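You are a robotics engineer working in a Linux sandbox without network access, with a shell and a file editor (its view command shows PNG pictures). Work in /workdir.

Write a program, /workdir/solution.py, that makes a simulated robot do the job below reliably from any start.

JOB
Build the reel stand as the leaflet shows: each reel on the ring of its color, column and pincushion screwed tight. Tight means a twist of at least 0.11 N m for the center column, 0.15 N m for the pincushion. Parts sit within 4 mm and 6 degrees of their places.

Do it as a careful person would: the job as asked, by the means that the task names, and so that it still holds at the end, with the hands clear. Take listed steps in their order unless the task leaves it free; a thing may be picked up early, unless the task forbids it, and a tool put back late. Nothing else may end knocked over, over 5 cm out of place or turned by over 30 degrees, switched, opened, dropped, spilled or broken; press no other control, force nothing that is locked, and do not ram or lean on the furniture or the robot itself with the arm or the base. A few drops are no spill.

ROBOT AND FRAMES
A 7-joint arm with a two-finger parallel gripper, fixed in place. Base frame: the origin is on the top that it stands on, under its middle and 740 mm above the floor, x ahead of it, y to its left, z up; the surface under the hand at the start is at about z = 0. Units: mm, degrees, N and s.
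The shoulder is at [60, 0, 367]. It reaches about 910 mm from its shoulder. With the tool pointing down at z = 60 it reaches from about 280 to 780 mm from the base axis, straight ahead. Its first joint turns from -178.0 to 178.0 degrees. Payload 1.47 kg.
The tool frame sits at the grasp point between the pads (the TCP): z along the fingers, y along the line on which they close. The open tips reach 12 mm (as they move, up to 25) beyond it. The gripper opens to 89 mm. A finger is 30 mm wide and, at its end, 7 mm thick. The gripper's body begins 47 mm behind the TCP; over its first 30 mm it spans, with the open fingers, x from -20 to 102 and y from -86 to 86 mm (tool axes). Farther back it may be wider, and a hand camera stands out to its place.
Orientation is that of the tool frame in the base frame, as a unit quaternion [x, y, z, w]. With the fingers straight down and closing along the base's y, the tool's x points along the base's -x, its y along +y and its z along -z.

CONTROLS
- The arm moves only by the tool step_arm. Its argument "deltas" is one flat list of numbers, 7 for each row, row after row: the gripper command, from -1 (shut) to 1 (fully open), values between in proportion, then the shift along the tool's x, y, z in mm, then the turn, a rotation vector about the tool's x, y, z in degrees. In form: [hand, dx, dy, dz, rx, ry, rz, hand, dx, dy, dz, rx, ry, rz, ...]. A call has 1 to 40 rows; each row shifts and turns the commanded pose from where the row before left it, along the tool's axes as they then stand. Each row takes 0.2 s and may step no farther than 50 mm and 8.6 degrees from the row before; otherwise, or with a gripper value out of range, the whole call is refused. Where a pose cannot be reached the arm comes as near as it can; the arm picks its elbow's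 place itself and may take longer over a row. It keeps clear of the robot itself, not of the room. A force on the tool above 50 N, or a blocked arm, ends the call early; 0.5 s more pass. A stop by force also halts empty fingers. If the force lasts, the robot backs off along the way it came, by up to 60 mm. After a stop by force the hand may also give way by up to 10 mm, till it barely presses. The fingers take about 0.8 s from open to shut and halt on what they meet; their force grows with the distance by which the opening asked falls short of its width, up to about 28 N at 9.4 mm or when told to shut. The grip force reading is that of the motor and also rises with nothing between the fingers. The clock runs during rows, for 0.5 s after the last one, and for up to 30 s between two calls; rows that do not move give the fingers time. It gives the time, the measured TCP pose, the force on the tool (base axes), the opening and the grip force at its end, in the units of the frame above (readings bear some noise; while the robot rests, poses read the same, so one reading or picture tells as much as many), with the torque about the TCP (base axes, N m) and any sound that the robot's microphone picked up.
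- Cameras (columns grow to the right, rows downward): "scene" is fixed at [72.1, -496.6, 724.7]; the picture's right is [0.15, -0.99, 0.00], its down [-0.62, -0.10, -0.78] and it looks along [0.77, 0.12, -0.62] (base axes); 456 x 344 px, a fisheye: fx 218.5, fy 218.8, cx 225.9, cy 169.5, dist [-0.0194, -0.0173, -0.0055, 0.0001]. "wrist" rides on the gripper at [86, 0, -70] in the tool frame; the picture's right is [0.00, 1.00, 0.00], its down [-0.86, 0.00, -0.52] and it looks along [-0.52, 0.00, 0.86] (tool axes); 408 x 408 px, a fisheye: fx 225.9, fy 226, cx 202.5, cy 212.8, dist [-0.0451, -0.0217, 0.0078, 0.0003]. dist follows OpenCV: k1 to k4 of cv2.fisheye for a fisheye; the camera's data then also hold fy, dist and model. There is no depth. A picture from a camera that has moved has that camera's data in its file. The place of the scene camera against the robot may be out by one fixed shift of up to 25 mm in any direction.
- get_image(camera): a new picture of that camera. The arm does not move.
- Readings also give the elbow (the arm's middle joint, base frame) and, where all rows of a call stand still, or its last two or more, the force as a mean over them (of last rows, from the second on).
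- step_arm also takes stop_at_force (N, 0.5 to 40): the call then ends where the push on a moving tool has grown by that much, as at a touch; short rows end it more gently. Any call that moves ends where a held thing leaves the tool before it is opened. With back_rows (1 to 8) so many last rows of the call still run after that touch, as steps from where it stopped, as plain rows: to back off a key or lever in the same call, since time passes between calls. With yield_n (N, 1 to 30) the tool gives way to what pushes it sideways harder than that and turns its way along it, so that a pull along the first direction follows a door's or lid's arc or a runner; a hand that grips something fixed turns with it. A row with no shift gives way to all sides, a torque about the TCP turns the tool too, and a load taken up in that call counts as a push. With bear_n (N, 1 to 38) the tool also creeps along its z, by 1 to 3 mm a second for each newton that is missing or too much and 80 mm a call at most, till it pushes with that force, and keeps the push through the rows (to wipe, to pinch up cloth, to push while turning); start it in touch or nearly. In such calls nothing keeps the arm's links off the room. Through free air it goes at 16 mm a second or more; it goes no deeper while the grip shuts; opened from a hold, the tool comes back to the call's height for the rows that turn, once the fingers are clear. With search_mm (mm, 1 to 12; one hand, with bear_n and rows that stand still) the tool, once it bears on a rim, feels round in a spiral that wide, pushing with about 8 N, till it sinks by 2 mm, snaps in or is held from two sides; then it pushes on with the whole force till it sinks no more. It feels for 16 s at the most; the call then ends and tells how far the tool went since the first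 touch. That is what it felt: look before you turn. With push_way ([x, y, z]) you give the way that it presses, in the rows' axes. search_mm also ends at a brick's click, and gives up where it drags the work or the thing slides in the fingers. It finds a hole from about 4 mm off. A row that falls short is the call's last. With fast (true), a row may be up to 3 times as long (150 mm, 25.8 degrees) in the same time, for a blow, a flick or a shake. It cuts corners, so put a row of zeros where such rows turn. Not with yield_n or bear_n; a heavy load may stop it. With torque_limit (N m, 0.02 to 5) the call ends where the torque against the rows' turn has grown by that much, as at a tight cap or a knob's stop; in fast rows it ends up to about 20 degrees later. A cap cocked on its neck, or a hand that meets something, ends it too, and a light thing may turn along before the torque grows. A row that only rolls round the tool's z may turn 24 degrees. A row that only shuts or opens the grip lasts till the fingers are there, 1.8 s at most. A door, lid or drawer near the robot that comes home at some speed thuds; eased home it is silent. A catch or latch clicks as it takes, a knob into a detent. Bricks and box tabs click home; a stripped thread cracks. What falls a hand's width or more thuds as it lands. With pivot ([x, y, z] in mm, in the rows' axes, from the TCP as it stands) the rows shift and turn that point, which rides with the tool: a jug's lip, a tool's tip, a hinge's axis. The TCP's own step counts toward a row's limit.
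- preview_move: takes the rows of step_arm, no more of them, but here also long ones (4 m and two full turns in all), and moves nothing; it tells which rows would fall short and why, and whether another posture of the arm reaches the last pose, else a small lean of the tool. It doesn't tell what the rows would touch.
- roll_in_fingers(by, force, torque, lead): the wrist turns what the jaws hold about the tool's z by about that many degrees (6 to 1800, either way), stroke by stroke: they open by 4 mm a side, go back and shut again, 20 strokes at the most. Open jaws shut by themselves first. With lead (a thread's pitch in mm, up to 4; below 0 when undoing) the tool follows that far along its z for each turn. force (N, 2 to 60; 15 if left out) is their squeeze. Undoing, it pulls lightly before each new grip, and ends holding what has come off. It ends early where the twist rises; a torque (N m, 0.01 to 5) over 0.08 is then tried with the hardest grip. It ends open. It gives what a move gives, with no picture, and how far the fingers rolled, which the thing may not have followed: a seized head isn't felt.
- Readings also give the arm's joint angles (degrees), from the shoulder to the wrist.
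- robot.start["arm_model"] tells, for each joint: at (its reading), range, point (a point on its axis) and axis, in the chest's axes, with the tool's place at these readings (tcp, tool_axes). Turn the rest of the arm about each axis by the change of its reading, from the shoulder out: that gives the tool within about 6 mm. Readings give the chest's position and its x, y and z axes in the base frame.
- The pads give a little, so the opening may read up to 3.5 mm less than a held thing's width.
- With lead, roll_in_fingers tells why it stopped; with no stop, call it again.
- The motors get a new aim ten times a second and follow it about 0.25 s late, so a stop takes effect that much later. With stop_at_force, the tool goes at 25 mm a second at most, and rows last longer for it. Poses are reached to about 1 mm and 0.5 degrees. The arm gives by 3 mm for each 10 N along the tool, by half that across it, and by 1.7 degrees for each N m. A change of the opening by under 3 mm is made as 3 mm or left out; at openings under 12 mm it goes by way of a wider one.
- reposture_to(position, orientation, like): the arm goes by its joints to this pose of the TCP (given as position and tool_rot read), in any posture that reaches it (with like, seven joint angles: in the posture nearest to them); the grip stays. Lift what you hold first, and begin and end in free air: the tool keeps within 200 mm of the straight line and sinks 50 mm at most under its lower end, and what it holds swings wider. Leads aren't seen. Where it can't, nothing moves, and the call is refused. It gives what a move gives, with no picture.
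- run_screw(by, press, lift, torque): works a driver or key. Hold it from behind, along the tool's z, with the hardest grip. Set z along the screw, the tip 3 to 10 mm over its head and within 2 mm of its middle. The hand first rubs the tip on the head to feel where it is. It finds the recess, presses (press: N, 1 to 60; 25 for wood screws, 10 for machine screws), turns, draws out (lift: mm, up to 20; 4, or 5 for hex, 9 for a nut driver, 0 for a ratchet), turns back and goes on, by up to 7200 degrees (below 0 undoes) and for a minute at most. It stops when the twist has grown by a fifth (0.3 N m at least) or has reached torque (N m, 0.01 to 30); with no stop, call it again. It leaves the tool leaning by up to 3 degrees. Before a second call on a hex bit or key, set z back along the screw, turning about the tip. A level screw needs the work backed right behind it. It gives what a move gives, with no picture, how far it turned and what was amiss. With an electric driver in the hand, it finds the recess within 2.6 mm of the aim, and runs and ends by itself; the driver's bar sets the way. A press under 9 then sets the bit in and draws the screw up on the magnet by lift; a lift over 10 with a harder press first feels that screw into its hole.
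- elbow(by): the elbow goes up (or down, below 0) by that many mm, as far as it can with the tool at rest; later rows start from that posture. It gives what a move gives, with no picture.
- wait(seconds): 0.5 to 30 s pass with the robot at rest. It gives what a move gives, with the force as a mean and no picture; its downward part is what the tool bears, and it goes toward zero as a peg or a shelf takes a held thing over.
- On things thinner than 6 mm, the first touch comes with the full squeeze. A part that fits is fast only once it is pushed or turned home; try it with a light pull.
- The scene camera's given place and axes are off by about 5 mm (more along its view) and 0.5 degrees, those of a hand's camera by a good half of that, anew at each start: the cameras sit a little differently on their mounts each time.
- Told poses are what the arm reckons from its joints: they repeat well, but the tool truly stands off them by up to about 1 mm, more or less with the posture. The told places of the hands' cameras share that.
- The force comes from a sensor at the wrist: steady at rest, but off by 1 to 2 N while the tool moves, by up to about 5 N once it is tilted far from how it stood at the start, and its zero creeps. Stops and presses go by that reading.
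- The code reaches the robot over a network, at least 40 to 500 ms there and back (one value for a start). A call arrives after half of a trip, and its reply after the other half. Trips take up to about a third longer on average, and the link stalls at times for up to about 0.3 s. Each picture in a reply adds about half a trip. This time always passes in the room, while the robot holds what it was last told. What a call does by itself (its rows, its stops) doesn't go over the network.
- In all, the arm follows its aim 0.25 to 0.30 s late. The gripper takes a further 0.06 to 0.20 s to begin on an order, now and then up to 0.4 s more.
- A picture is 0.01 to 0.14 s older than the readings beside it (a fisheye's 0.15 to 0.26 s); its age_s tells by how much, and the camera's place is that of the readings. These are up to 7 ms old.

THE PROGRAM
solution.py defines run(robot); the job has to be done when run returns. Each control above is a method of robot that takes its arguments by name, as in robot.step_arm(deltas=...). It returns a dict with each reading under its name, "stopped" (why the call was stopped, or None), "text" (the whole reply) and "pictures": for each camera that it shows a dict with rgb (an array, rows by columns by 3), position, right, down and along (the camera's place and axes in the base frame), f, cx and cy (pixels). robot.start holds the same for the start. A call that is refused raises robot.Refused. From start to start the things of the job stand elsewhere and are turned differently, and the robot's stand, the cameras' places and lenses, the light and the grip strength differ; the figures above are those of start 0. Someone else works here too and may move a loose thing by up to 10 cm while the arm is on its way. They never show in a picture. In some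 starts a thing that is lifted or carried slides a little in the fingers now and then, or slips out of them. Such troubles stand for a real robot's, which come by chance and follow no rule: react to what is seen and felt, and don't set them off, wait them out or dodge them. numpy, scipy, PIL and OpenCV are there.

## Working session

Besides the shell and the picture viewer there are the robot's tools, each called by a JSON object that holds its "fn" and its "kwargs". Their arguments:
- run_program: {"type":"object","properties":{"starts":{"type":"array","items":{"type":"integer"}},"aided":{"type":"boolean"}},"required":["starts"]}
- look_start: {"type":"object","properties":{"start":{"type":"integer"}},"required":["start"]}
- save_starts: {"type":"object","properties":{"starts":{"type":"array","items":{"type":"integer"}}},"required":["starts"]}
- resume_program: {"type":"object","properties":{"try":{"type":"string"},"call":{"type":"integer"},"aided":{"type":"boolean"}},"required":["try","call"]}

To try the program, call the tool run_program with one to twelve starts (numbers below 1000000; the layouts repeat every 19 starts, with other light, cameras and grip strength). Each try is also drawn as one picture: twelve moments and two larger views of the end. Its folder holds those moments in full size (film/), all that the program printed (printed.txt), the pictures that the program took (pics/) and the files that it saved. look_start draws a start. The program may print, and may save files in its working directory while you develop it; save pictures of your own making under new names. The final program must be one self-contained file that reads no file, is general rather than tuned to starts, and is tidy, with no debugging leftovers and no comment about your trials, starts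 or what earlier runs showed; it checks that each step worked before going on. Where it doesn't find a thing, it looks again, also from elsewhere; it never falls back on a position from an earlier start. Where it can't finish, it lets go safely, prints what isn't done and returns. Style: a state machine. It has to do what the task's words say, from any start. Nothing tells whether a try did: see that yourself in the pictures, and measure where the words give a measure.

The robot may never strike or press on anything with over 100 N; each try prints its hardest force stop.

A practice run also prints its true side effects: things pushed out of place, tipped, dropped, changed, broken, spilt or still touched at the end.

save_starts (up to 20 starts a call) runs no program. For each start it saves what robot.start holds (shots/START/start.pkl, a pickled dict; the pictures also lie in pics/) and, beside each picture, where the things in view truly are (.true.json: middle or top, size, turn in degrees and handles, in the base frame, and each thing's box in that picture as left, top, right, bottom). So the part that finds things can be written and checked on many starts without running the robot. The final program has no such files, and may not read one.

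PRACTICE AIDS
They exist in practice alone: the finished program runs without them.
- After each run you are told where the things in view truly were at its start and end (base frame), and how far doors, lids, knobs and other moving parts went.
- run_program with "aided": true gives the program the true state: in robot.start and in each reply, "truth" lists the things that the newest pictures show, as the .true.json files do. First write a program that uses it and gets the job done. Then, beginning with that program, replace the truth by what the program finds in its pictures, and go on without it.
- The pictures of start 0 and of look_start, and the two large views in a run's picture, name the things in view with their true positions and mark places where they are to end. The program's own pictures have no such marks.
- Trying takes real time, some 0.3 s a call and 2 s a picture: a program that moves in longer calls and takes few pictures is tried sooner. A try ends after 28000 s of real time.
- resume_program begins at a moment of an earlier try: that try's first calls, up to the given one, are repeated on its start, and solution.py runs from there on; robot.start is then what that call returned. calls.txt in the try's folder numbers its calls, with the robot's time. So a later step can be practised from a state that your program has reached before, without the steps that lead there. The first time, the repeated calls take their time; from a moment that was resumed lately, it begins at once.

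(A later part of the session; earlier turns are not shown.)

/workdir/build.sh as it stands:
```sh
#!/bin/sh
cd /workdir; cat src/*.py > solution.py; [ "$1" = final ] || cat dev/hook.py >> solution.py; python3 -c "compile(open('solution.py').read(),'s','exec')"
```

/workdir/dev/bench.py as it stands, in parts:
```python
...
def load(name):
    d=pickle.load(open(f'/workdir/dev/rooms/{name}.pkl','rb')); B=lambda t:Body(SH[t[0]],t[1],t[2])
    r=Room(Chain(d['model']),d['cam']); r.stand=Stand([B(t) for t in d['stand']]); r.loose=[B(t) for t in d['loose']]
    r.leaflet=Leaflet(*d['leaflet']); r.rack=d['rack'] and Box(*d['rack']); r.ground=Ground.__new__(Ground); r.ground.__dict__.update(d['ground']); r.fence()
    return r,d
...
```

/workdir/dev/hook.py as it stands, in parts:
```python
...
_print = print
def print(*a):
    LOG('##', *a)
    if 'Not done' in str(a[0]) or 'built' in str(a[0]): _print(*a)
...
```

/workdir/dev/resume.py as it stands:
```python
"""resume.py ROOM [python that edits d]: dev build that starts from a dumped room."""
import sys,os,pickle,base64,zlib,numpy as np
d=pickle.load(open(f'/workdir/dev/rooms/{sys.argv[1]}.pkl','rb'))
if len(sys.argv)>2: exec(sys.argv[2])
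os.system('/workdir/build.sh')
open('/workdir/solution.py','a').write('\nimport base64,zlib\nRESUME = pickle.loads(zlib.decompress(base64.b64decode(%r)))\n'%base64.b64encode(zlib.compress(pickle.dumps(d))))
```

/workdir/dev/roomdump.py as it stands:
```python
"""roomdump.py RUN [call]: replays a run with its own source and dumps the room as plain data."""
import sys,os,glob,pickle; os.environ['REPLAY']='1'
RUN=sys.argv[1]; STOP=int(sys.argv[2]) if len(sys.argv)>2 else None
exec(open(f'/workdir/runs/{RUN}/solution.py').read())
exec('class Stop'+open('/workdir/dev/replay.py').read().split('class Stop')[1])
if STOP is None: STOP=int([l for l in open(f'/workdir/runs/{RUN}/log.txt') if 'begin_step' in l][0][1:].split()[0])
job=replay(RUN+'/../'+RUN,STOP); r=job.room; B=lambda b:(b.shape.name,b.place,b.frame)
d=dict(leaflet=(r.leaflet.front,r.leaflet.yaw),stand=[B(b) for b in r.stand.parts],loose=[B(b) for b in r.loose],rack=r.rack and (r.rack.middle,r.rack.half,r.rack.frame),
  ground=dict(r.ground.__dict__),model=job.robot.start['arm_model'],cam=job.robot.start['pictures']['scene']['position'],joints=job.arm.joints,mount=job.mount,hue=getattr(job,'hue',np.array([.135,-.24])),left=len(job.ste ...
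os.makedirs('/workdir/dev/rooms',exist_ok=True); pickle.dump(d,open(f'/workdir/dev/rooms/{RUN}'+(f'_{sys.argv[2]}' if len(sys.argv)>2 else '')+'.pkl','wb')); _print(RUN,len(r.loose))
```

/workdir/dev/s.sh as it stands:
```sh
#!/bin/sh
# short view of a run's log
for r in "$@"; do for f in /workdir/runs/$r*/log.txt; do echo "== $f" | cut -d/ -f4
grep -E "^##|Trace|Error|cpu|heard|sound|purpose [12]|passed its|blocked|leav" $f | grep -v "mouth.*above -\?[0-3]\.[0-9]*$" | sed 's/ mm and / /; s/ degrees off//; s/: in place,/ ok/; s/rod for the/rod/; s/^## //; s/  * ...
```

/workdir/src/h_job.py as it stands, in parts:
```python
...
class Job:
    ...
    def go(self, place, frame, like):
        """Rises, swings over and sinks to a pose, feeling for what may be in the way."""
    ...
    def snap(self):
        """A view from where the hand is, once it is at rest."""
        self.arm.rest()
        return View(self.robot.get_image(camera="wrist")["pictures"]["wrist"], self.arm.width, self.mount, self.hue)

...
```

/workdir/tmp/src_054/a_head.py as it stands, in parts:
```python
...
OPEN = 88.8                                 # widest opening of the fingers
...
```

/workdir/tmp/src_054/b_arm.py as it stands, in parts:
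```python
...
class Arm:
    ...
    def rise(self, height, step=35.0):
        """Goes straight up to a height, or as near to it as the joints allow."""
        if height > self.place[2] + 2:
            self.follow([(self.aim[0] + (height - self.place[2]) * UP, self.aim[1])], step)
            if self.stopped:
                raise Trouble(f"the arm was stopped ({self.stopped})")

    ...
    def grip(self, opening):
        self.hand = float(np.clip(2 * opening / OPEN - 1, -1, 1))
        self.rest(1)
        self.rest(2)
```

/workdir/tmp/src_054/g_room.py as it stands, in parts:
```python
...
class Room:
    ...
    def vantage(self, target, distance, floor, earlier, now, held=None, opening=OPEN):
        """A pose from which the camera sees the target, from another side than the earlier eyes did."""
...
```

```bash
cd /workdir; cat > tmp/t80.py <<'E'
import json,glob,sys,numpy as np,cv2
run,a,b=sys.argv[1],int(sys.argv[2]),int(sys.argv[3])
fs=sorted(glob.glob(f'/workdir/runs/{run}/pics/*wrist.json'),key=lambda f:int(f.split('/')[-1].split('_')[0]))
calls=[l.split() for l in open(f'/workdir/runs/{run}/calls.txt')]
gi=[c for c in calls if c[-1]=='get_image']; ims=[]
for f,c in list(zip(fs[::-1],gi[::-1]))[::-1]:
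    if a<=int(c[0])<=b:
        d=json.load(open(f)); p=np.array(d['position']); al=np.array(d['along']); t=p-al*p[2]/al[2] if al[2]<0 else p*0
        print(c[0],c[1],*p.round().astype(int),'>',*t.round().astype(int)[:2],end=' | ')
        im=cv2.imread(f[:-4]+'png'); cv2.putText(im,c[0],(5,25),0,0.8,(0,255,255),2); ims.append(im)
W=int(sys.argv[4]) if len(sys.argv)>4 else 4
while len(ims)%W: ims.append(ims[0]*0)
cv2.imwrite('/workdir/tmp/m.png',np.vstack([np.hstack(ims[i:i+W]) for i in range(0,len(ims),W)]))
E
python3 tmp/t80.py 054_start1002 590 690 5; sed -n 600,660p runs/054_start1002/calls.txt | awk '{printf "%s:%s:%s ", $1,$2,substr($4,1,4)}'
```

```text
590 789.5 128 268 185 > 54 398 | 598 801.9 156 360 155 > 63 370 | 607 813.7 288 229 247 > 152 168 | 610 817.0 284 226 219 > 163 172 | 619 830.6 288 229 136 > 213 196 | 629 841.0 286 258 187 > 169 160 | 634 845.2 178 369 140 > 233 59 | 638 850.6 341 -3 166 > 135 -4 | 641 853.1 267 -158 180 > 157 34 | 645 857.2 297 201 140 > 139 -72 | 653 870.0 309 10 96 > 136 -9 | 659 877.5 286 8 91 > 123 -10 | 671 893.7 272 230 185 > 123 231 | 674 896.8 140 371 166 > 175 168 | 680 904.5 376 124 174 > 211 -14 | 683 907.0 186 242 221 > 233 -28 | 687 910.8 381 0 210 > 209 0 | 600:806.2:step 601:807.2:step 602:808.6:step 603:809.9:repo 604:811.4:repo 605:812.8:repo 606:813.6:step 607:813.7:get_ 608:816.1:step 609:816.9:step 610:817.0:get_ 611:818.0:step 612:820.4:step 613:823.4:step 614:824.2:step 615:825.0:step 616:826.4:step 617:829.8:step 618:830.6:step 619:830.6:get_ 620:831.8:step 621:832.8:step 622:833.8:step 623:835.4:step 624:836.4:step 625:837.8:step 626:838.8:step 627:840.1:repo 628:840.9:step 629:841.0:get_ 630:842.1:repo 631:843.5:repo 632:844.4:repo 633:845.2:step 634:845.2:get_ 635:848.3:repo 636:849.8:repo 637:850.6:step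 638:850.6:get_ 639:852.3:repo 640:853.1:step 641:853.1:get_ 642:854.9:repo 643:856.4:repo 644:857.2:step 645:857.2:get_ 646:861.9:step 647:862.9:step 648:863.8:repo 649:865.4:repo 650:866.3:repo 651:869.1:step 652:869.9:step 653:870.0:get_ 654:873.0:step 655:874.2:step 656:875.3:step 657:876.7:step 658:877.5:step 659:877.5:get_ 660:879.5:repo 
```

View /workdir/tmp/m.png

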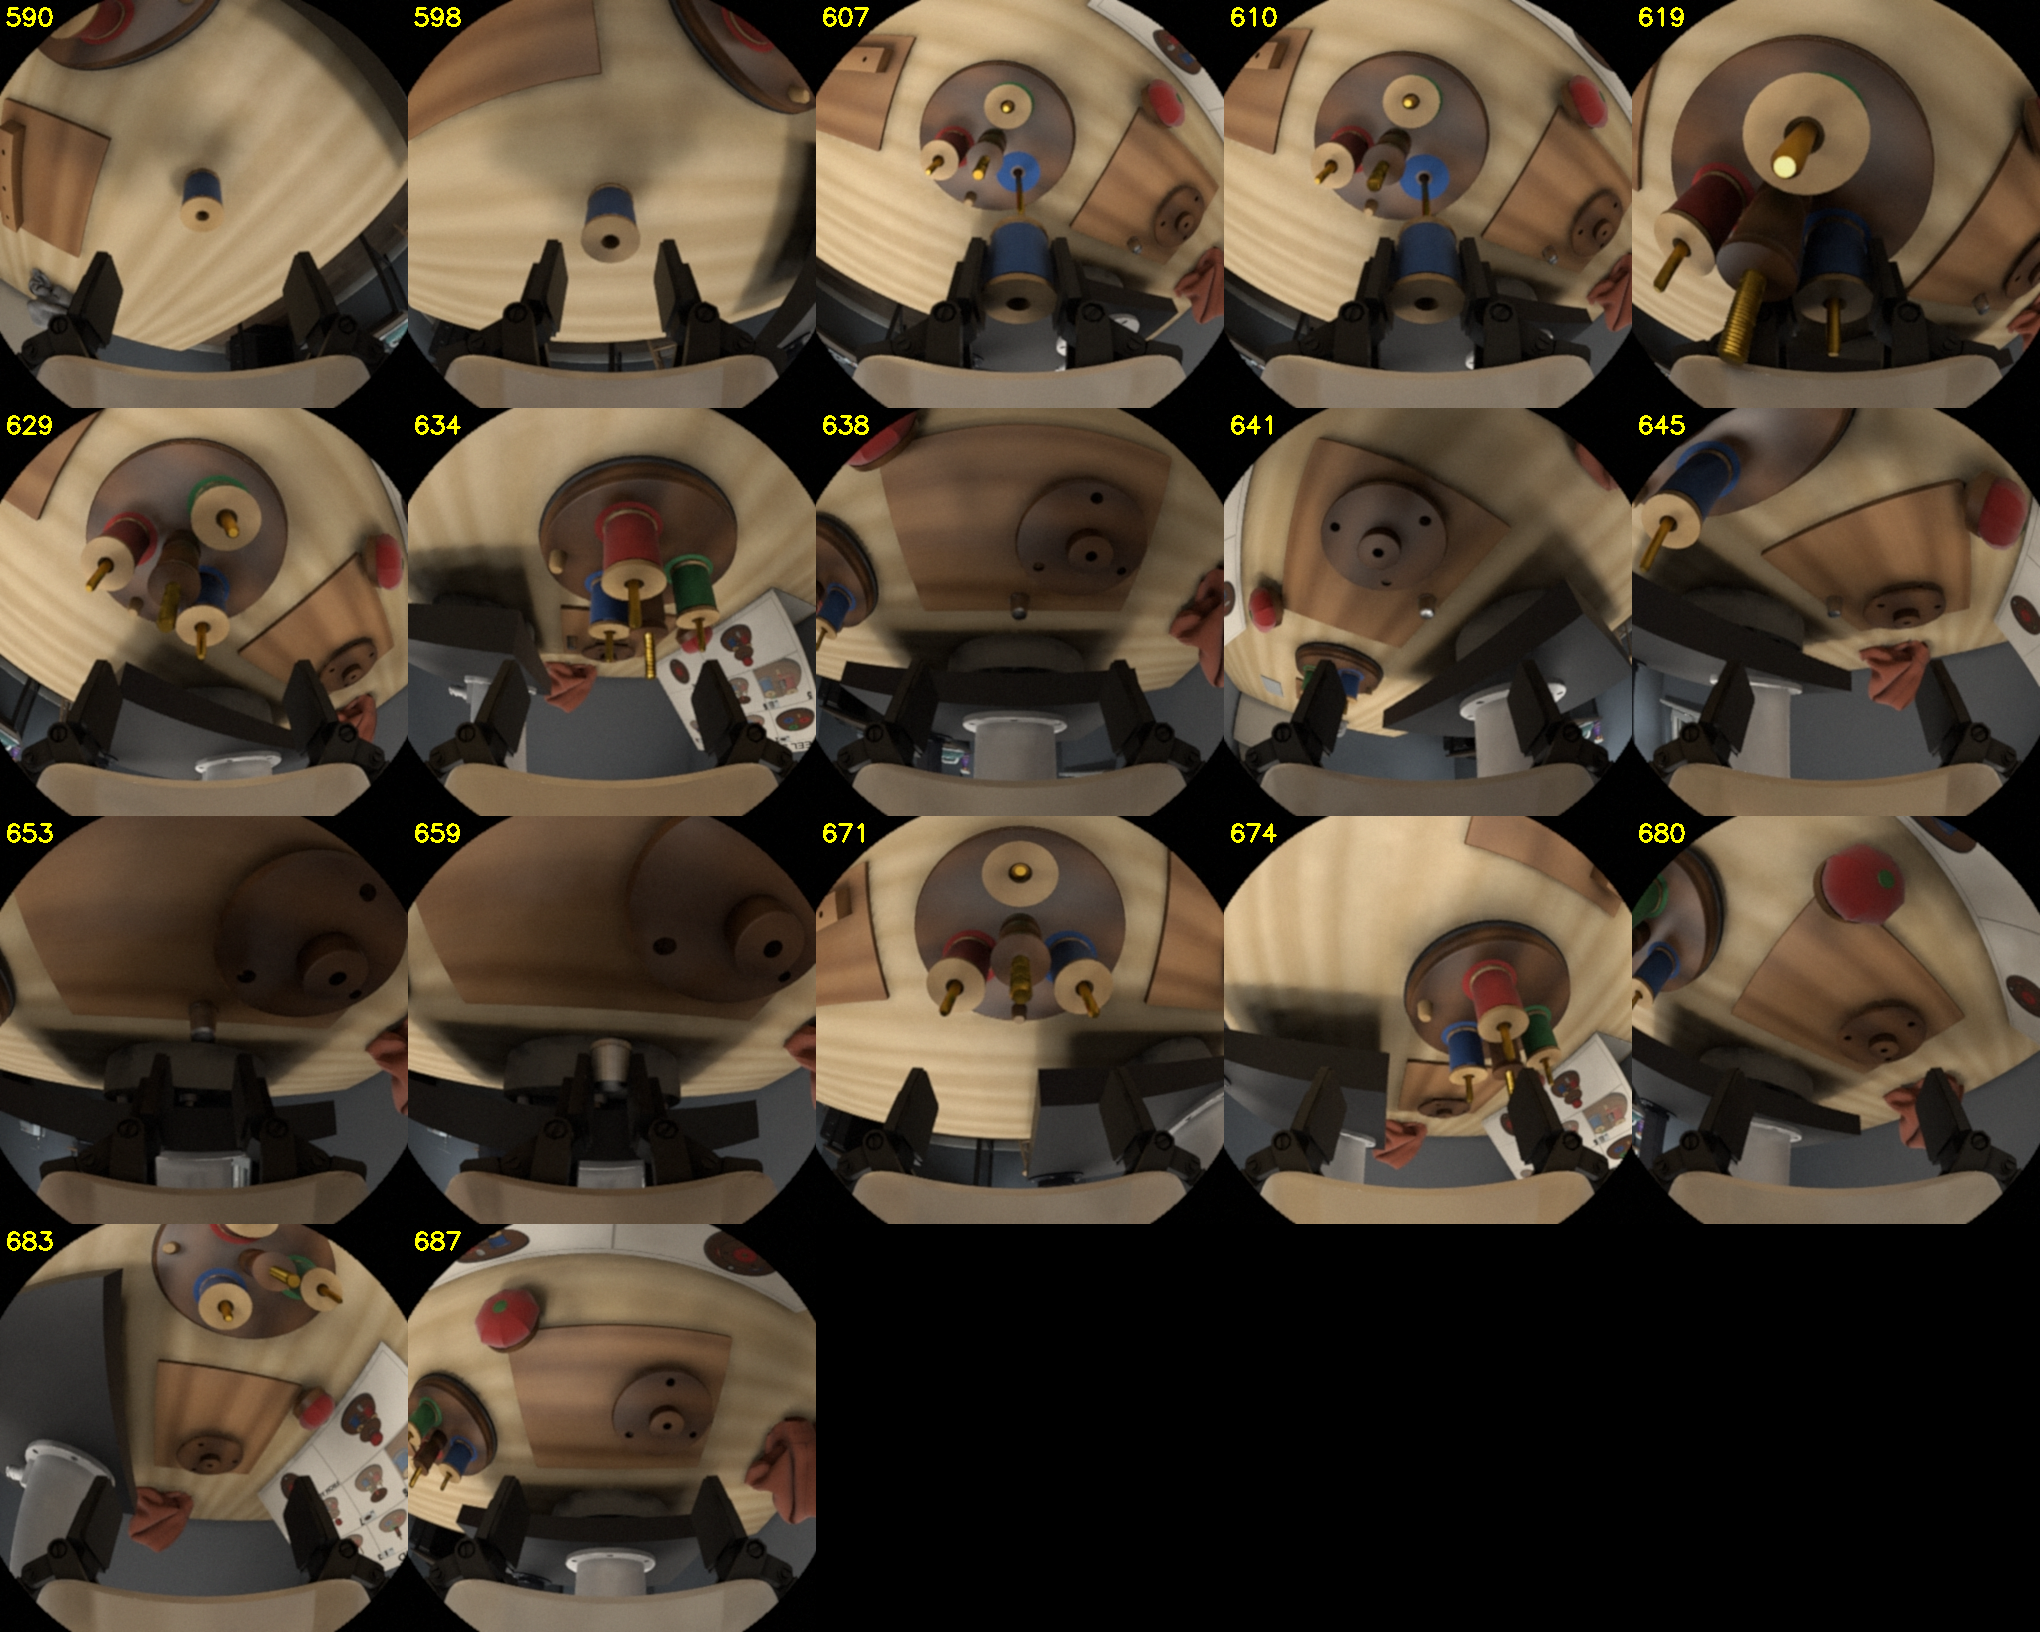

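```bash
cd /workdir; sed -n 659,672p runs/054_start1002/calls.txt | tr '\n' ';'; grep -n "begin_step" runs/055_start1002/log.txt | head -12; dev/s.sh 055 | sed 's/P \([12]\) \[[^]]*\]/P\1/g; s/rod [a-z]* reel ok[ 0-9.]*;//g; s/[a-z]* reel ok;//g' | cut -c1-700
```

```text
659 877.5 s get_image;660 879.5 s reposture_to;661 880.7 s reposture_to;662 882.0 s reposture_to;663 883.2 s reposture_to;664 885.2 s reposture_to;665 887.0 s reposture_to;666 888.1 s step_arm;667 889.9 s step_arm;668 890.9 s step_arm;669 892.8 s reposture_to;670 893.6 s step_arm;671 893.7 s get_image;672 895.9 s reposture_to;16:[51 56s] begin_step centre column
69:[292 403s] begin_step rod for the green reel
94:[339 461s] begin_step rod for the red reel
121:[394 530s] begin_step rod for the blue reel
145:[443 592s] begin_step green reel
168:[491 654s] begin_step red reel
190:[542 722s] begin_step blue reel
222:[636 846s] begin_step thimble
255:[732 972s] begin_step top plate
291:[825 1092s] begin_step pincushion
334:[960 1436s] begin_step 
055_start1001
P1;SLID [-1 0 -2] left 3;centre column ok, 0.27 N m;P2;thimble ok;top plate ok;pincushion ok, 0.43 N m;The reel stand is built.;cpu 74;
055_start1002
P2;P1;centre column ok, 0.35 N m;P1;P1;thimble ok;P1;SLID [3 0 5] left 2;SLID [3 0 2] left 2;SLID [0 0 3] left 1;top plate ok;P1;pincushion ok, 0.28 N m;The reel stand is built.;cpu 96;
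```

```bash
cd /workdir; export OMP_NUM_THREADS=1; python3 dev/roomdump.py 055_start1002 636; cat > tmp/probe.py <<'E'
import numpy as np
def run(robot):
    print(robot.start['position'], robot.start['joint angles'], robot.start['width'], robot.start['stopped'])
    for cam in ('scene','wrist'):
        r=robot.get_image(camera=cam)
        print([(t['name'],t['centre']) for t in r.get('truth',[]) if t['name']=='thimble'])
    for k in range(3):
        robot.wait(seconds=1)
        r=robot.get_image(camera='scene')
        print([(t['name'],t['centre']) for t in r.get('truth',[]) if t['name']=='thimble'])
E
cp tmp/probe.py solution.py
```

```text
stopped at 636 reposture_to
055_start1002 3
```

{"fn": "resume_program", "kwargs": {"try": "054_start1002", "call": 664, "aided": true}}

```text
start 1002: the program ran to its end; ended at 890 s after 8 calls; force stops 0; side effects: none; picture: runs/056_start1002/film.png
truly, at the start (base frame, mm): brass rod middle [280.0, 510.0, 52.0], turned 90.0 degrees; cotton reel middle [174.0, 466.0, 31.0], turned -152.0 degrees; brass rod middle [280.0, 460.0, 52.0], turned 90.0 degrees; cotton reel middle [241.0, 390.0, 31.0], turned -136.0 degrees; brass rod middle [280.0, 410.0, 52.0], turned 90.0 degrees; cotton reel middle [215.0, 584.0, 17.0], turned -173.0 degrees; top plate middle [250.0, -55.0, 26.0], turned -90.0 degrees; thimble middle [178.0, -5.0, 19.0], turned 90.0 degrees; center column middle [373.0, -11.0, 13.0], turned 144.0 degrees; pincushion middle [357.0, 86.0, 28.0], turned 11.0 degrees; reel board middle [240.0, 460.0, 16.0], turned -90.0 degrees; stand foot middle [230.0, 230.0, 21.0], turned -90.0 degrees
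truly, at the end (base frame, mm): brass rod middle [208.0, 194.0, 54.0], turned 35.0 degrees; cotton reel middle [210.0, 266.0, 49.0], turned -33.0 degrees; brass rod middle [209.0, 266.0, 54.0], turned -110.0 degrees; cotton reel middle [271.0, 230.0, 49.0], turned -146.0 degrees; brass rod middle [271.0, 230.0, 54.0], turned 49.0 degrees; cotton reel middle [209.0, 194.0, 49.0], turned -121.0 degrees; top plate middle [250.0, -55.0, 26.0], turned -90.0 degrees; center column middle [229.0, 230.0, 71.0], turned 151.0 degrees; pincushion middle [357.0, 86.0, 28.0], turned 11.0 degrees; stand foot middle [229.0, 230.0, 21.0], turned -90.0 degrees; reel board middle [240.0, 460.0, 16.0], turned -90.0 degrees; small neck band middle [400.0, 548.0, 2.0], its own corners [[365.0, 468.0, 1.0], [431.0, 468.0, 1.0], [434.0, 469.0, 2.0], [367.0, 468.0, 3.0]], 56% lying open; stand leaflet middle [505.0, -8.0, 133.0], turned -94.0 degrees; top parts board middle [250.0, -10.0, 9.0], turned -90.0 degrees
[374.1, 316.9, 179.6] [45.2, 26.9, 1.3, 104.8, -2.6, 74.5, -3.5] 0.0 the held thing left the tool; the commanded pose is now the measured one
[]
[]
[]
[]
[]
```

```bash
cd /workdir; export OMP_NUM_THREADS=1; cat > tmp/prep.py <<'E'
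d.update(left=3, state='park', prepare='''
self.arm.rise(260); self.arm.grip(OPEN)
def show():
    v=self.snap(); _print(self.arm.place.round(), [(t['centre'],t['tilt']) for t in self.robot.truth if t['name']=='thimble'])
for tgt in ([380,320,0],[300,480,0],[450,450,0],[500,250,0],[200,620,0],[0,450,0],[-100,300,0],[450,100,0]):
    for k in range(1):
        try:
            e=[]
            for j in range(2):
                self.go(*self.room.vantage(np.array(tgt,float),260,self.floor,e,self.arm.joints,None,OPEN)); v=self.snap(); e.append(v.eye)
                _print(tgt,v.eye.round(), [(t['centre'],t['tilt']) for t in self.robot.truth if t['name']=='thimble'])
        except Trouble as t: _print(t)
''')
E
python3 dev/resume.py 055_start1002_636 "$(cat tmp/prep.py)"
```

```text
(no output)
```

{"fn": "resume_program", "kwargs": {"try": "054_start1002", "call": 664, "aided": true}}

```text
start 1002: the program ran to its end; ended at 952 s after 58 calls; force stops 0; side effects: none; picture: runs/057_start1002/film.png
truly, at the start (base frame, mm): brass rod middle [280.0, 510.0, 52.0], turned 90.0 degrees; cotton reel middle [174.0, 466.0, 31.0], turned -152.0 degrees; brass rod middle [280.0, 460.0, 52.0], turned 90.0 degrees; cotton reel middle [241.0, 390.0, 31.0], turned -136.0 degrees; brass rod middle [280.0, 410.0, 52.0], turned 90.0 degrees; cotton reel middle [215.0, 584.0, 17.0], turned -173.0 degrees; top plate middle [250.0, -55.0, 26.0], turned -90.0 degrees; thimble middle [178.0, -5.0, 19.0], turned 90.0 degrees; center column middle [373.0, -11.0, 13.0], turned 144.0 degrees; pincushion middle [357.0, 86.0, 28.0], turned 11.0 degrees; reel board middle [240.0, 460.0, 16.0], turned -90.0 degrees; stand foot middle [230.0, 230.0, 21.0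], turned -90.0 degrees
truly, at the end (base frame, mm): cotton reel middle [210.0, 266.0, 49.0], turned -33.0 degrees; brass rod middle [209.0, 266.0, 54.0], turned -110.0 degrees; cotton reel middle [271.0, 230.0, 49.0], turned -146.0 degrees; brass rod middle [271.0, 230.0, 54.0], turned 49.0 degrees; cotton reel middle [209.0, 194.0, 49.0], turned -121.0 degrees; top plate middle [250.0, -55.0, 26.0], turned -90.0 degrees; thimble middle [519.0, 377.0, 9.0], turned 113.0 degrees; center column middle [229.0, 230.0, 71.0], turned 151.0 degrees; pincushion middle [357.0, 86.0, 28.0], turned 11.0 degrees; stand leaflet middle [505.0, -8.0, 133.0], turned -94.0 degrees; top parts board middle [250.0, -10.0, 9.0], turned -90.0 degrees; stand foot middle [229.0, 230.0, 21.0], turned -90.0 degrees
[380, 320, 0] [406. 467. 205.] [([519.0, 377.0, 9.0], 96)]
[380, 320, 0] [472. 287. 234.] [([519.0, 377.0, 9.0], 96)]
[300, 480, 0] [399. 479. 233.] [([519.0, 377.0, 9.0], 96)]
[300, 480, 0] [274. 626. 206.] [([519.0, 377.0, 9.0], 96)]
[450, 450, 0] [500. 535. 234.] [([519.0, 377.0, 9.0], 96)]
[450, 450, 0] [310. 501. 206.] [([519.0, 377.0, 9.0], 96)]
[500, 250, 0] [426. 379. 205.] [([519.0, 377.0, 9.0], 96)]
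[500, 250, 0] [312. 250. 170.] [([519.0, 377.0, 9.0], 96)]
[200, 620, 0] [151. 706. 234.] [([519.0, 377.0, 9.0], 96)]
[200, 620, 0] [349. 619. 206.] [([519.0, 377.0, 9.0], 96)]
[0, 450, 0] [ 75. 513. 234.] [([519.0, 377.0, 9.0], 96)]
[0, 450, 0] [-93. 416. 233.] [([519.0, 377.0, 9.0], 96)]
[-100, 300, 0] [ 40. 351. 205.] [([519.0, 377.0, 9.0], 96)]
[-100, 300, 0] [-54. 564. 137.] [([519.0, 377.0, 9.0], 96)]
[450, 100, 0] [375. 229. 205.] [([519.0, 377.0, 9.0], 96)]
[450, 100, 0] [483. 112. 251.] [([519.0, 377.0, 9.0], 96)]
Not done: thimble, top plate, pincushion.
```

```bash
cd /workdir; cat src/f_find.py; cat src/c_view.py
```

```text
# ---------------------------------------------------------------- finding things

SLIDING = [4, 4, 0.01, 0.003, 0.003, 4]     # slack of a thing that stands flat


def agreement(views, tone, points):
    """The share of the views that show this tone at these points."""
    total, seen = 0, 0.5
    for view in views:
        pixels = view.pixels(points)
        total, seen = total + sample(view.tones[tone], pixels), seen + sample(view.usable, pixels)
    return total / seen


def floor_plan(centre, reach, step):
    """A square grid of points on the table."""
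    span = np.arange(-reach, reach + 1, step)
    return combos(centre[0] + span, centre[1] + span, [0]).reshape(len(span), len(span), 3)


def edge_match(body, views, others=(), shifts=np.zeros((1, 3))):
    """How well the edges in the views follow a body's outline, up to 1, for each of some small shifts."""
    total, count = np.zeros(len(shifts)), 12
    for view in views:
        points, tangents = body.outline(view, others)
        pixels, normals = view.trace(points, tangents)
        doubled = np.stack([normals[:, 0] ** 2 - normals[:, 1] ** 2, 2 * normals.prod(1)], 1)
        grain = sample(view.grain, pixels + np.tensordot(shifts, view.pixel_rates(points), (1, 1)))
        total, count = total + (grain * doubled).sum((1, 2)), count + len(pixels)
    return total / count


def match(body, views, others=(), shifts=np.zeros((1, 3))):
    """How well the views show a body's edges and colours, from 0 to about 1, for each of some small shifts."""
    tones = {}
    for view in views:
        points, expected = body.surface(view, others)
        pixels = view.pixels(points) + np.tensordot(shifts, view.pixel_rates(points), (1, 1))
        for tone in set(expected):
            tones.setdefault(tone, []).append(sample(view.tones[tone], pixels[:, expected == tone]))
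    shares = {tone: np.hstack(found).mean(1) for tone, found in tones.items()}
    colour = (shares.get(body.shape.cue[0], 0) + np.mean(list(shares.values()) or [0], 0)) / 2
    return 0.75 * edge_match(body, views, others, shifts) + 0.45 * colour


def best_views(views, point, count):
    """The nearest views that show a point."""
    return sorted((v for v in views if v.shows(point)), key=lambda v: length(v.eye - point))[:count]


def shown_twice(views, point):
    return len(best_views(views, point, 2)) > 1


def on_bare_top(views, points):
    """How well the views agree that these points lie on the table or on a board."""
    return np.minimum(1, agreement(views, TABLE, points) + agreement(views, BROWN, points))


def amid_three(peaks, radius):
    """How well each cell of a grid lies in the middle of three peaks that are evenly spaced on a circle."""
    peaks = cv2.dilate(peaks, np.ones((2, 2)))
    best = np.full_like(peaks, -1)
    for first in range(0, 120, 5):
        shifts = (-radius * heading(first + np.array([0, 120, 240]))[:, :2]).round().astype(int)
        best = np.maximum(best, np.min([np.roll(peaks, shift, (0, 1)) for shift in shifts], 0))
    return blur(best, 0.8)


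def seeds(shape, views, centre, reach, others):
    """Places where the views agree on the shape's cue, the best first."""
    tone, spot, size = shape.cue
    step = 3 if size < 6 else 6
    plan = floor_plan(centre, reach, step)
    ground = 0.2 + blur(on_bare_top(views, plan + 4 * UP), (shape.radius + 15) / step) ** 2
    levels = {round((level + heading(tilt) @ [spot[2], 0.8 * shape.radius, 0]) / 8) * 8
              for tilt, _, supports in shape.rests for level in supports}
    found = []
    for level in levels:
        share = agreement(views, tone, plan + level * UP)
        peaks = (blur(share, size / step * 0.7) - blur(share, size / step * 3)) * ground
        if shape is PLATE:
            peaks = amid_three(peaks, 41 / step)
        for i, j in np.argwhere((peaks == cv2.dilate(peaks, np.ones((5, 5)))) & (peaks > 0.02)):
            found.append((peaks[i, j], plan[i, j] + level * UP))
    places = []
    for _, place in sorted(found, key=lambda f: -f[0])[:300]:
        if all(length((place - p)[:2]) > 10 for p in places) and all(body.gap(place) > 2 for body in others):
            places.append(place)
    return places


def settle(body, views, others=()):
    """Fits a body that is roughly placed. One that stands upright keeps its height."""
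    if body.shape is PLATE:
        turned = [body.moved(0, spin * body.axis) for spin in range(0, 120, 6)]
        body = max(turned, key=lambda b: match(b, views, others)[0])
    for _ in range(2):
        body = fit(body, views, SLIDING if body.tilt < 0.5 and body.shape is not ROD else [4, 4, 2, 4, 4, 4], others)
    return body


def seat_in_fingers(part, view, place, frame, others, sag):
    """The pose of a held part, which may have slid or turned. A turn about its own axis or a slide downward, or
    along sag (the way that was down before), is readily believed; any other change has to be plain to see."""
    slides = combos(np.arange(-9, 9.1, 1.5), [0], np.arange(-15, 24.1, 1.5)) @ frame.T
    spins = [spin * part.axis for spin in (np.arange(-16, 17, 2) if part.shape.fold else [0])]
    swings = [side * swing * frame[:, 1] for swing in (*range(3, 24, 3), *range(24, 61, 6)) for side in (-1, 1)]
    lever = part.middle - place - 10 * frame[:, 2]
    turned = [part.moved((turn(spin) - np.eye(3)) @ lever, spin) for spin in spins + swings]
    swung = np.arange(len(turned))[:, None] >= len(spins)
    moved = swung | (length(slides) > 1.6)
    scores = np.array([match(body, [view], others, slides) for body in turned])
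    odd = (swung | moved & (np.minimum(angle(slides, -UP), angle(slides, sag)) > 14)) * ramp(scores, 0.9, 0.75)
    scores -= 0.002 * (length(slides) + length(np.array(spins + swings))[:, None]) * (1 + odd) + 0.04 * slides.any(1)
    scores -= odd * (0.03 + 0.012 * abs(slides @ unit(part.middle - view.eye)))
    slid = (scores - 0.08 - 0.15 * odd)[moved].max() > max(scores[~moved].max(), 0.15)
    k, j = np.unravel_index(np.where(moved == slid, scores, -1).argmax(), scores.shape)
    if scores[k, j] > 0.22:                 # a part that hardly shows is taken to sit as it did
        part = turned[k].moved(slides[j])
    if slid:
        return fit(part, [view], [0.3, 0.1, 0.4, 0.1, 0.3, 1], others, (3, 2, 2), frame)
    return fit(part, [view], [0.1, 0.1, 0.03, 0.02, 0.05, 1], others, (3, 2, 2), frame) if part.shape.fold else part


def search(shape, seed, views, others, rests):
    """The pose of a shape that best explains the views, with its cue near the seed, and its score."""
    span = np.arange(-12, 12.1, 3 if shape.radius > 5 else 2)
    tried = []
    for tilt, count, supports in rests:
        for yaw in np.arange(count) * 360 / count / (shape.fold if shape.fold and not tilt else 1):
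            frame = turn(yaw * UP) @ turn([0, tilt, 0])
            body = Body(shape, seed - frame @ shape.cue[1], frame)
            body = body.moved(-body.lowest * UP)
            for levels in [supports] if count > 1 else np.reshape(supports, (-1, 1)):
                shifts = combos(span, span, levels)
                scores = match(body, views, shifts=shifts)
                tried.append((scores.max() + 0.03 * (not tilt), body.moved(shifts[scores.argmax()])))
    fitted = []
    for _, body in sorted(tried, key=lambda t: -t[0])[:3]:
        if body.tilt > 60:
            slides = np.outer(np.linspace(-0.5, 0.5, 31) * shape.height, body.axis * [1, 1, 0])
            body = body.moved(slides[match(body, views, others, slides).argmax()])
        body = settle(body, views, others)
        below, ring = body.middle * [1, 1, 0] + 4 * UP, heading(np.arange(0, 360, 15))
        bare = on_bare_top(views, below + (shape.radius + 22) * ring).mean()
        doubt = (body.lowest < -5) + 0.02 * (body.tilt > 3) + 0.3 * ramp(bare, 0.4, 0.1)
        if shape is THIMBLE:
            doubt += agreement(views, WHITE, below + 22 * ring).mean()
        fitted.append((match(body, views, others)[0] - doubt, body))
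    return max(fitted, key=lambda f: f[0])


def find(shape, views, centre, reach, others=(), wanted=1):
    """The best matches of a shape within reach of a centre, with their scores. Its usual way to lie is tried first."""
    places, found = seeds(shape, views, centre, reach, others)[:4 + 3 * wanted], []
    for rests in (shape.rests[:1], shape.rests):
        for seed in places:
            sure = [body for score, body in found if score > shape.sure]
            if len(sure) < wanted and all(body.gap(seed) > 8 for body in sure) and best_views(views, seed, 1):
                score, body = search(shape, seed, best_views(views, seed, 4), others, rests)
                if all(other.gap(body.middle) > -0.6 * body.gap(body.middle) for other in others):
                    found.append((score, body))
    found.sort(key=lambda f: -f[0])
    return [f for k, f in enumerate(found) if all(f[1].gap(better.middle) > 3 for _, better in found[:k])]


# ---------------------------------------------------------------- pictures

RED, GREEN, BLUE, BRASS, BROWN, PALE, DARK, WHITE, TABLE, PAPER = range(1, 11)
GRADES = {"uint8": 255, "int16": 4096}      # steps per unit of a packed image


def packed(image, kind):
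    """An image in whole numbers, which take less memory."""
    return np.clip((image * GRADES[kind]).round(), np.iinfo(kind).min, np.iinfo(kind).max).astype(kind)


def sample(image, pixels):
    """Values of a plain or packed image at pixel positions of any array shape; zero outside it."""
    flat = pixels.reshape(-1, 2)
    padded = np.zeros((len(flat) // 1024 + 1, 1024, 2), np.float32)
    padded.reshape(-1, 2)[:len(flat)] = flat
    values = cv2.remap(image, padded, None, cv2.INTER_LINEAR) / np.float32(GRADES.get(image.dtype.name, 1))
    return values.reshape(-1, *image.shape[2:])[:len(flat)].reshape(pixels.shape[:-1] + image.shape[2:])


def blur(image, sigma):
    return cv2.GaussianBlur(np.float32(image), (0, 0), sigma)


def ramp(value, zero, one):
    return np.clip((value - zero) / (one - zero), 0, 1)


def hues(rgb):
    """Red and blue against green, as logarithms."""
    logs = np.log(rgb + 4)
    return logs[..., ::2] - logs[..., 1:2]


def table_hue(images):
    """The hue that the table top has in this light: the commonest yellowish one among the bright pixels."""
    pixels = np.vstack([blur(image[:len(image) * 2 // 3], 1.5).reshape(-1, 3) for image in images])
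    bright = pixels[(pixels.sum(1) > np.median(pixels.sum(1))) & (pixels.max(1) < 250)]
    counts, reds, blues = np.histogram2d(*hues(bright).T, 40, [(-0.2, 0.6), (-0.7, 0.1)])
    i, j = np.unravel_index((blur(counts, 1.5) * np.exp(-7 * blues[1:])).argmax(), counts.shape)
    return np.array([reds[i:i + 2].mean(), blues[j:j + 2].mean()])


class View:
    """One picture of the wrist camera: its geometry, its colour tones and its edges."""

    def __init__(self, picture, opening, mount, hue):
        self.told = np.array(picture["position"], float)
        self.told_frame = Rotation.from_matrix(np.array([picture[k] for k in ("right", "down", "along")]).T).as_matrix()
        self.focal, self.middle = np.array([picture["f"], picture["fy"]]), np.array([picture["cx"], picture["cy"]])
        self.bend = [*picture["dist"][::-1], 1.0]
        self.rgb = picture["rgb"]
        self.remount(mount)
        usable, smooth = self.unblocked(opening, mount), blur(self.rgb, 0.8)
        grey = smooth.mean(2, keepdims=True)
        smooth, level = grey + 2 * (smooth - grey), blur(grey, 3)[..., None] + 12
        slope_x, slope_y = (np.gradient(smooth, axis=k) / level for k in (1, 0))
        xx, yy, xy = (p.mean(2) for p in (slope_x ** 2, slope_y ** 2, slope_x * slope_y))
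        grain = blur(np.dstack([xx - yy, 2 * xy]) * (usable / (xx + yy + 0.035 ** 2))[..., None], 1.0)
        self.slope_x, self.slope_y, self.grain = (packed(layer, "int16") for layer in (slope_x, slope_y, grain))
        self.usable = packed(usable, "uint8")
        self.tones = {tone: packed(share * usable, "uint8") for tone, share in self.find_tones(hue).items()}

    def find_tones(self, hue):
        """How well each pixel matches each tone, with the table top, of about this hue, as the white balance."""
        raw, rgb = np.float32(self.rgb), blur(self.rgb, 0.6)
        (u, v), grey = np.moveaxis(hues(rgb) - hue, 2, 0).astype(np.float32), np.cbrt((rgb + 4).prod(2))
        table, blue = (np.hypot(u, v) < 0.1) & (self.usable > 0), np.log((rgb[..., 2] + 4) / 130)
        if table.sum() > 3000:
            u, v, blue = (layer - np.median(layer[table]) for layer in (u, v, blue))
        red, brass = ramp(u + v / 2, 0.26, 0.42), ramp(-u - v, 0.05, 0.25) * ramp(u, -0.1, 0)
        glare = ramp(raw[..., 0], 238, 250) * ramp(v, 0.19, 0.15)
        off_white = np.hypot(u + 0.1, v - 0.2)
        paper = np.maximum(ramp(off_white, 0.15, 0.1), ramp(raw[..., 2], 220, 235)) * ramp(blue, -0.12, 0)
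        return {RED: red, BRASS: brass, PAPER: paper,
                GREEN: ramp(u, -0.1, -0.28) * ramp(v, 0.12, 0) * (1 - glare),
                BLUE: ramp(v - u / 2, 0.34, 0.46),
                BROWN: ramp(u, 0.01, 0.08) * (1 - red) * (1 - brass),
                DARK: ramp(grey / blur(grey, 4), 0.8, 0.5),
                PALE: np.maximum(ramp(np.hypot(u - 0.07, (v + 0.1) / 1.6), 0.17, 0.09), glare),
                TABLE: np.maximum(ramp(np.hypot(u, v / 1.4), 0.12, 0.08), glare),
                WHITE: ramp(off_white, 0.15, 0.08) * ramp(grey, 50, 85) * (1 - glare)}

    def remount(self, mount):
        """Corrects the told pose by the camera's shift and turn on its mount."""
        self.eye, self.frame = self.told + self.told_frame @ mount[:3], self.told_frame @ turn(mount[3:])

    def offsets(self):
        """For each pixel, its offset from the middle of the picture in focal lengths."""
        return (np.dstack(np.indices(self.rgb.shape[:2])[::-1]) - self.middle) / self.focal

    def unblocked(self, opening, mount):
        """Where the picture shows neither the hand nor the rim of the lens."""
        mask = (length(self.offsets()) < 1.02).astype(np.float32)
        for block in hand_blocks(opening)[:10]:
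            rays = ((block_points(block, 10) - CAMERA) @ CAMERA_FRAME - mount[:3]) @ turn(mount[3:])
            cv2.fillConvexPoly(mask, cv2.convexHull(self.lens(rays).round().astype(np.int32)), 0.0)
        return cv2.erode(mask, np.ones((5, 5)), borderValue=0)

    def cut_out(self, screens):
        """Makes the view blind where it shows one of these boxes."""
        offsets, thetas = self.offsets(), np.linspace(0, 1.4, 50)
        theta = np.interp(length(offsets), thetas * np.polyval(self.bend, thetas ** 2), thetas)[..., None]
        far = self.eye + 1500 * np.dstack([unit(offsets) * np.sin(theta), np.cos(theta)]) @ self.frame.T
        hidden = np.any([screen.hides(far, self.eye) for screen in screens], 0)
        hidden = cv2.dilate(hidden.astype(np.uint8), np.ones((3, 3)))
        for layer in (self.usable, self.grain, *self.tones.values()):
            layer[hidden > 0] = 0
        return self

    def pixels(self, points):
        return self.lens((points - self.eye) @ self.frame)

    def lens(self, rays):
        """The pixels of rays that are given in the camera's axes."""
        off = np.hypot(rays[..., 0], rays[..., 1]) + 1e-9
        theta = np.minimum(np.arctan2(off, rays[..., 2]), 1.4)
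        return rays[..., :2] * (theta * np.polyval(self.bend, theta ** 2) / off)[..., None] * self.focal + self.middle

    def shows(self, points):
        return sample(self.usable, self.pixels(points)) > 0.9

    def trace(self, points, tangents):
        """Pixels of points on a curve, and the curve's normals in the picture."""
        pixels = self.pixels(points)
        return pixels, unit(self.pixels(points + 0.1 * tangents) - pixels)[..., ::-1] * [1, -1]

    def pixel_rates(self, points):
        """How the pixels of these points move for a step along x, y and z."""
        return self.pixels(points[..., None, :] + 0.5 * np.eye(3)) - self.pixels(points[..., None, :] - 0.5 * np.eye(3))

    def nearest_edges(self, pixels, normals, reach):
        """Offsets along the normals to the edges near these pixels, and a weight for each."""
        steps = np.arange(-reach - 2, reach + 2.1, 0.5)
        spots = pixels[:, None] + steps[:, None] * normals[:, None]
        sx, sy, nx, ny = sample(self.slope_x, spots), sample(self.slope_y, spots), *normals.T[:, :, None, None]
        across, along = length(sx * nx + sy * ny), length(sx * ny - sy * nx)
        strength = np.maximum(across - 0.7 * along, 0) * sample(self.usable, spots)
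        crest = (across >= np.roll(across, 1, 1)) & (across >= np.roll(across, -1, 1)) & (abs(steps) <= reach)
        best = (crest * np.sqrt(strength) * np.exp(-(steps / reach) ** 2)).argmax(1)[:, None]
        peak = np.take_along_axis(strength * crest, best, 1)
        hump = np.maximum(strength - 0.6 * peak, 0) * (abs(steps - steps[best]) < 1.6) + 1e-9
        return (hump * steps).sum(1) / hump.sum(1), peak[:, 0] ** 2 / (peak[:, 0] ** 2 + 0.07 ** 2)
```

```bash
cd /workdir; cat src/d_shape.py; cat runs/054_start1002/pics/873_wrist.json | head -c 700
```

```text
# ---------------------------------------------------------------- shapes

class Shape:
    """A turned part. Its profile runs from the middle of the bottom to the middle of the top, as rows of
    radius, height and the tone of the face that begins there. Discs are flat marks: x, y, height, radius, tone.
    The cue is the spot that shows best: tone, place and size. Rests are the ways it may lie: tilt, number of
    directions and heights of what it may lie on. A match above sure needs no second guess. Fold tells how often
    its marks repeat in one turn."""

    def __init__(self, name, profile, cue, rests, sure, discs=(), fold=0):
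        self.name, self.cue, self.rests, self.sure, self.fold = name, cue, rests, sure, fold
        corners, tones = np.array([row[:2] for row in profile], float), [row[2] for row in profile]
        self.corners, (self.radius, self.height) = corners, corners.max(0)
        runs = np.diff(corners, axis=0)
        normals = unit(runs[:, ::-1] * [1, -1])
        rims, sides, spots = [], [], []
        for k, (radius, height) in enumerate(corners[:-1]):
            if radius > 0:
                ways = self.around(radius)
                sharp = angle(normals[k - 1], normals[k]) > 50 or tones[k - 1] != tones[k]
                rims += [(radius * w + height * UP, np.cross(UP, w),
                          *(n[0] * w + n[1] * UP for n in normals[k - 1:k + 1]), sharp * UP) for w in ways]
            count = int(abs(runs[k, 1]) / 3.5)
            sides += [(*(corners[k] + runs[k] * (i + 0.5) / count), *normals[k]) for i in range(count)]
            count = int(length(runs[k]) / 9) + 1
            for r, h in corners[k] + np.outer((np.arange(count) + 0.5) / count, runs[k]) if tones[k] else ():
                spots += [(r * w + h * UP, normals[k, 0] * w + normals[k, 1] * UP, tones[k])
                          for w in self.around(r / 2.5)]
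        for x, y, height, radius, tone in discs:
            centre = np.array([x, y, height])
            rims += [(centre + radius * w, np.cross(UP, w), UP, UP, UP) for w in self.around(radius)]
            spots += [(centre + share * radius * w, UP, tone)
                      for w in self.around(radius / 2.5) for share in (0.5, 0.87) if tone]
        self.rims, self.sides = np.array(rims), np.array(sides).reshape(-1, 4)
        self.spots, self.spot_tones = np.array([s[:2] for s in spots]), np.array([s[2] for s in spots])
        section = np.vstack([corners, corners[::-1] * [-1, 1]]).astype(np.float32)
        radii, heights = np.arange(0, self.radius + 20, 0.5), np.arange(-20, self.height + 20, 0.5)
        self.gaps = np.float32([[-cv2.pointPolygonTest(section, (r, h), True) for r in radii] for h in heights])

    @staticmethod
    def around(radius):
        """Level directions, the more the wider the circle."""
        return heading(np.linspace(0, 360, int(np.clip(1.8 * radius, 10, 60)), endpoint=False))

    def gap(self, points):
        """Distance of points (own frame) from the surface, below zero inside."""
        at = np.stack([np.hypot(points[..., 0], points[..., 1]), points[..., 2] + 20], -1)
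        near = np.clip(at, 0, (np.array(self.gaps.shape[::-1]) - 1.01) / 2)
        return sample(self.gaps, 2 * near) + length(at - near)

    def outline(self, eye):
        """Points and tangents of the edges that face an eye (all in the own frame)."""
        points, tangents, before, after, sharp = self.rims.swapaxes(0, 1)
        first, second = (((eye - points) * n).sum(1) > 0 for n in (before, after))
        keep = (first != second) | (first & (sharp[:, 2] > 0))
        points, tangents = [points[keep]], [tangents[keep]]
        r, h, outward, upward = self.sides.T
        cosine = (r - upward * (eye[2] - h) / outward) / (np.hypot(*eye[:2]) + 1e-9)
        r, h, outward, upward, cosine = np.c_[self.sides, cosine][abs(cosine) < 1].T[..., None]
        for side in (-1, 1):
            ways = heading(bearing(eye) + side * np.degrees(np.arccos(cosine[:, 0])))
            points.append(r * ways + h * UP)
            tangents.append(outward * UP - upward * ways)
        return np.vstack(points), np.vstack(tangents)


class Body:
    """A shape at a pose: place is the middle of its bottom, the frame's z its axis."""

    def __init__(self, shape, place, frame=np.eye(3)):
        self.shape, self.place, self.frame, self.axis = shape, np.array(place, float), frame, frame[:, 2]
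        self.middle, self.top = self.at(shape.height / 2), self.at(shape.height)
        self.tilt, self.reach = angle(self.axis, UP), np.hypot(shape.radius, shape.height / 2)
        self.lowest = self.place[2] + (shape.corners @ [-np.hypot(*self.axis[:2]), self.axis[2]]).min()

    def at(self, height):
        return self.place + height * self.axis

    def moved(self, shift, spin=np.zeros(3)):
        """This body shifted, and turned about its middle."""
        frame = turn(spin) @ self.frame
        return Body(self.shape, self.middle + shift - self.shape.height / 2 * frame[:, 2], frame)

    def within(self, place, frame):
        """This body's pose in the axes of another frame."""
        return Body(self.shape, (self.place - place) @ frame, frame.T @ self.frame)

    def carried(self, place, frame):
        """The reverse of within."""
        return Body(self.shape, place + frame @ self.place, frame @ self.frame)

    def gap(self, points):
        return self.shape.gap((points - self.place) @ self.frame)

    def hides(self, points, eye):
        """Which points this body covers as seen from an eye."""
        rays, reach = unit(eye - points), self.reach
        closest = ((self.middle - points) * rays).sum(1)
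        hidden = (length(points + closest[:, None] * rays - self.middle) < reach) & (closest > -reach)
        steps = np.maximum(closest[hidden, None] - reach, 1.0) + np.arange(0, 2 * reach, 3.0)
        hidden[hidden] = (self.gap(points[hidden, None] + steps[..., None] * rays[hidden, None]) < -0.3).any(1)
        return hidden

    def in_sight(self, view, points, others):
        """Which points a view shows, with this body and the others in the way."""
        keep = view.shows(points)
        for body in (self, *others):
            keep[keep] = ~body.hides(points[keep], view.eye)
        return keep

    def outline(self, view, others=()):
        """Points and tangents of the edges that a view should show."""
        points, tangents = (p @ self.frame.T for p in self.shape.outline((view.eye - self.place) @ self.frame))
        keep = self.in_sight(view, points + self.place, others)
        return points[keep] + self.place, tangents[keep]

    def surface(self, view, others=()):
        """Points and tones of the faces that a view should show."""
        points, normals = self.shape.spots.swapaxes(0, 1) @ self.frame.T
        points = points + self.place
        keep = (unit(view.eye - points) * normals).sum(1) > 0.25
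        keep[keep] = self.in_sight(view, points[keep], others)
        return points[keep], self.shape.spot_tones[keep]


class Stand:
    """The foot and the parts on it, seen and moved as one body."""

    def __init__(self, parts):
        self.parts, self.foot, self.shape, self.middle = parts, parts[0], parts[0].shape, parts[0].middle

    def moved(self, shift, spin=np.zeros(3)):
        rotation = turn(spin)
        return Stand([Body(p.shape, self.middle + shift + rotation @ (p.place - self.middle), rotation @ p.frame)
                      for p in self.parts])

    def gather(self, method, view, others):
        found = [method(p, view, [b for b in (*self.parts, *others) if b is not p]) for p in self.parts]
        return [np.concatenate(column) for column in zip(*found)]

    def outline(self, view, others=()):
        return self.gather(Body.outline, view, others)

    def surface(self, view, others=()):
        return self.gather(Body.surface, view, others)


def fit(body, views, slack, others=(), reaches=(5, 3, 2, 2), axes=np.eye(3)):
    """Shifts and turns a body till its outline lies on the edges in the views. Slack tells how far it may
    well go: three shifts and three turns, along the given axes."""
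    start, total, scale = body, np.zeros(6), np.kron(np.eye(2), axes) * slack
    for reach in reaches if views else ():
        rates, offsets, weights = [], [], []
        for view in views:
            points, tangents = body.outline(view, others)
            pixels, normals = view.trace(points, tangents)
            offset, weight = view.nearest_edges(pixels, normals, reach)
            rate = (view.pixel_rates(points) * normals[:, None]).sum(2)
            rates.append(np.hstack([rate, np.radians(np.cross(points - body.middle, rate))]) @ scale)
            offsets.append(offset)
            weights.append(weight)
        rates, offsets, weights, step = np.vstack(rates), np.hstack(offsets), np.hstack(weights), np.zeros(6)
        for width in (reach, reach / 2, reach / 3, reach / 4):
            trust = rates.T * weights / (1 + ((offsets - rates @ step) / width) ** 2)
            step = np.linalg.solve(trust @ rates + np.eye(6), trust @ offsets - total)
        total += step
        body = start.moved(*(scale @ total).reshape(2, 3))
    return body


def calibrate(foot, views, mount):
    """Finds how the camera sits on its mount, and the foot's pose, from views of the foot from several sides."""
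    for reach in (9, 6, 3, 2):
        edges = []
        for view in views:
            points, tangents = foot.outline(view)
            flat = (points[:, 2] > foot.top[2] - 0.5) & (length(points - foot.top) < 70)
            pixels, normals = view.trace(points[flat], tangents[flat])
            offset, weight = view.nearest_edges(pixels, normals, reach)
            edges.append((points[flat] - foot.place, pixels + offset[:, None] * normals, normals * weight[:, None]))

        def misses(x):
            found = [x[:6] / [4, 4, 4, 1, 1, 1]]
            for view, (points, pixels, normals) in zip(views, edges):
                view.remount(x[:6])
                expected = view.pixels(foot.place + [*x[6:8], 0] + points @ turn(x[8] * UP).T)
                found.append(((expected - pixels) * normals).sum(1))
            return np.hstack(found)

        x = least_squares(misses, np.r_[mount, 0, 0, 0], loss="soft_l1", f_scale=reach / 6).x
        mount, foot, error = x[:6], foot.moved([*x[6:8], 0], x[8] * UP), np.median(abs(misses(x)))
    return mount, foot, error


{"position": [552.9, 428.6, 239.8], "right": [0.0018, -1.0, -0.0017], "down": [-0.8991, -0.0023, 0.4378], "along": [-0.4378, 0.0008, -0.8991], "f": 225.9, "cx": 202.5, "cy": 212.8, "fy": 226.0, "dist": [-0.0451, -0.0217, 0.0078, 0.0003], "model": "fisheye", "age_s": 0.227}
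```

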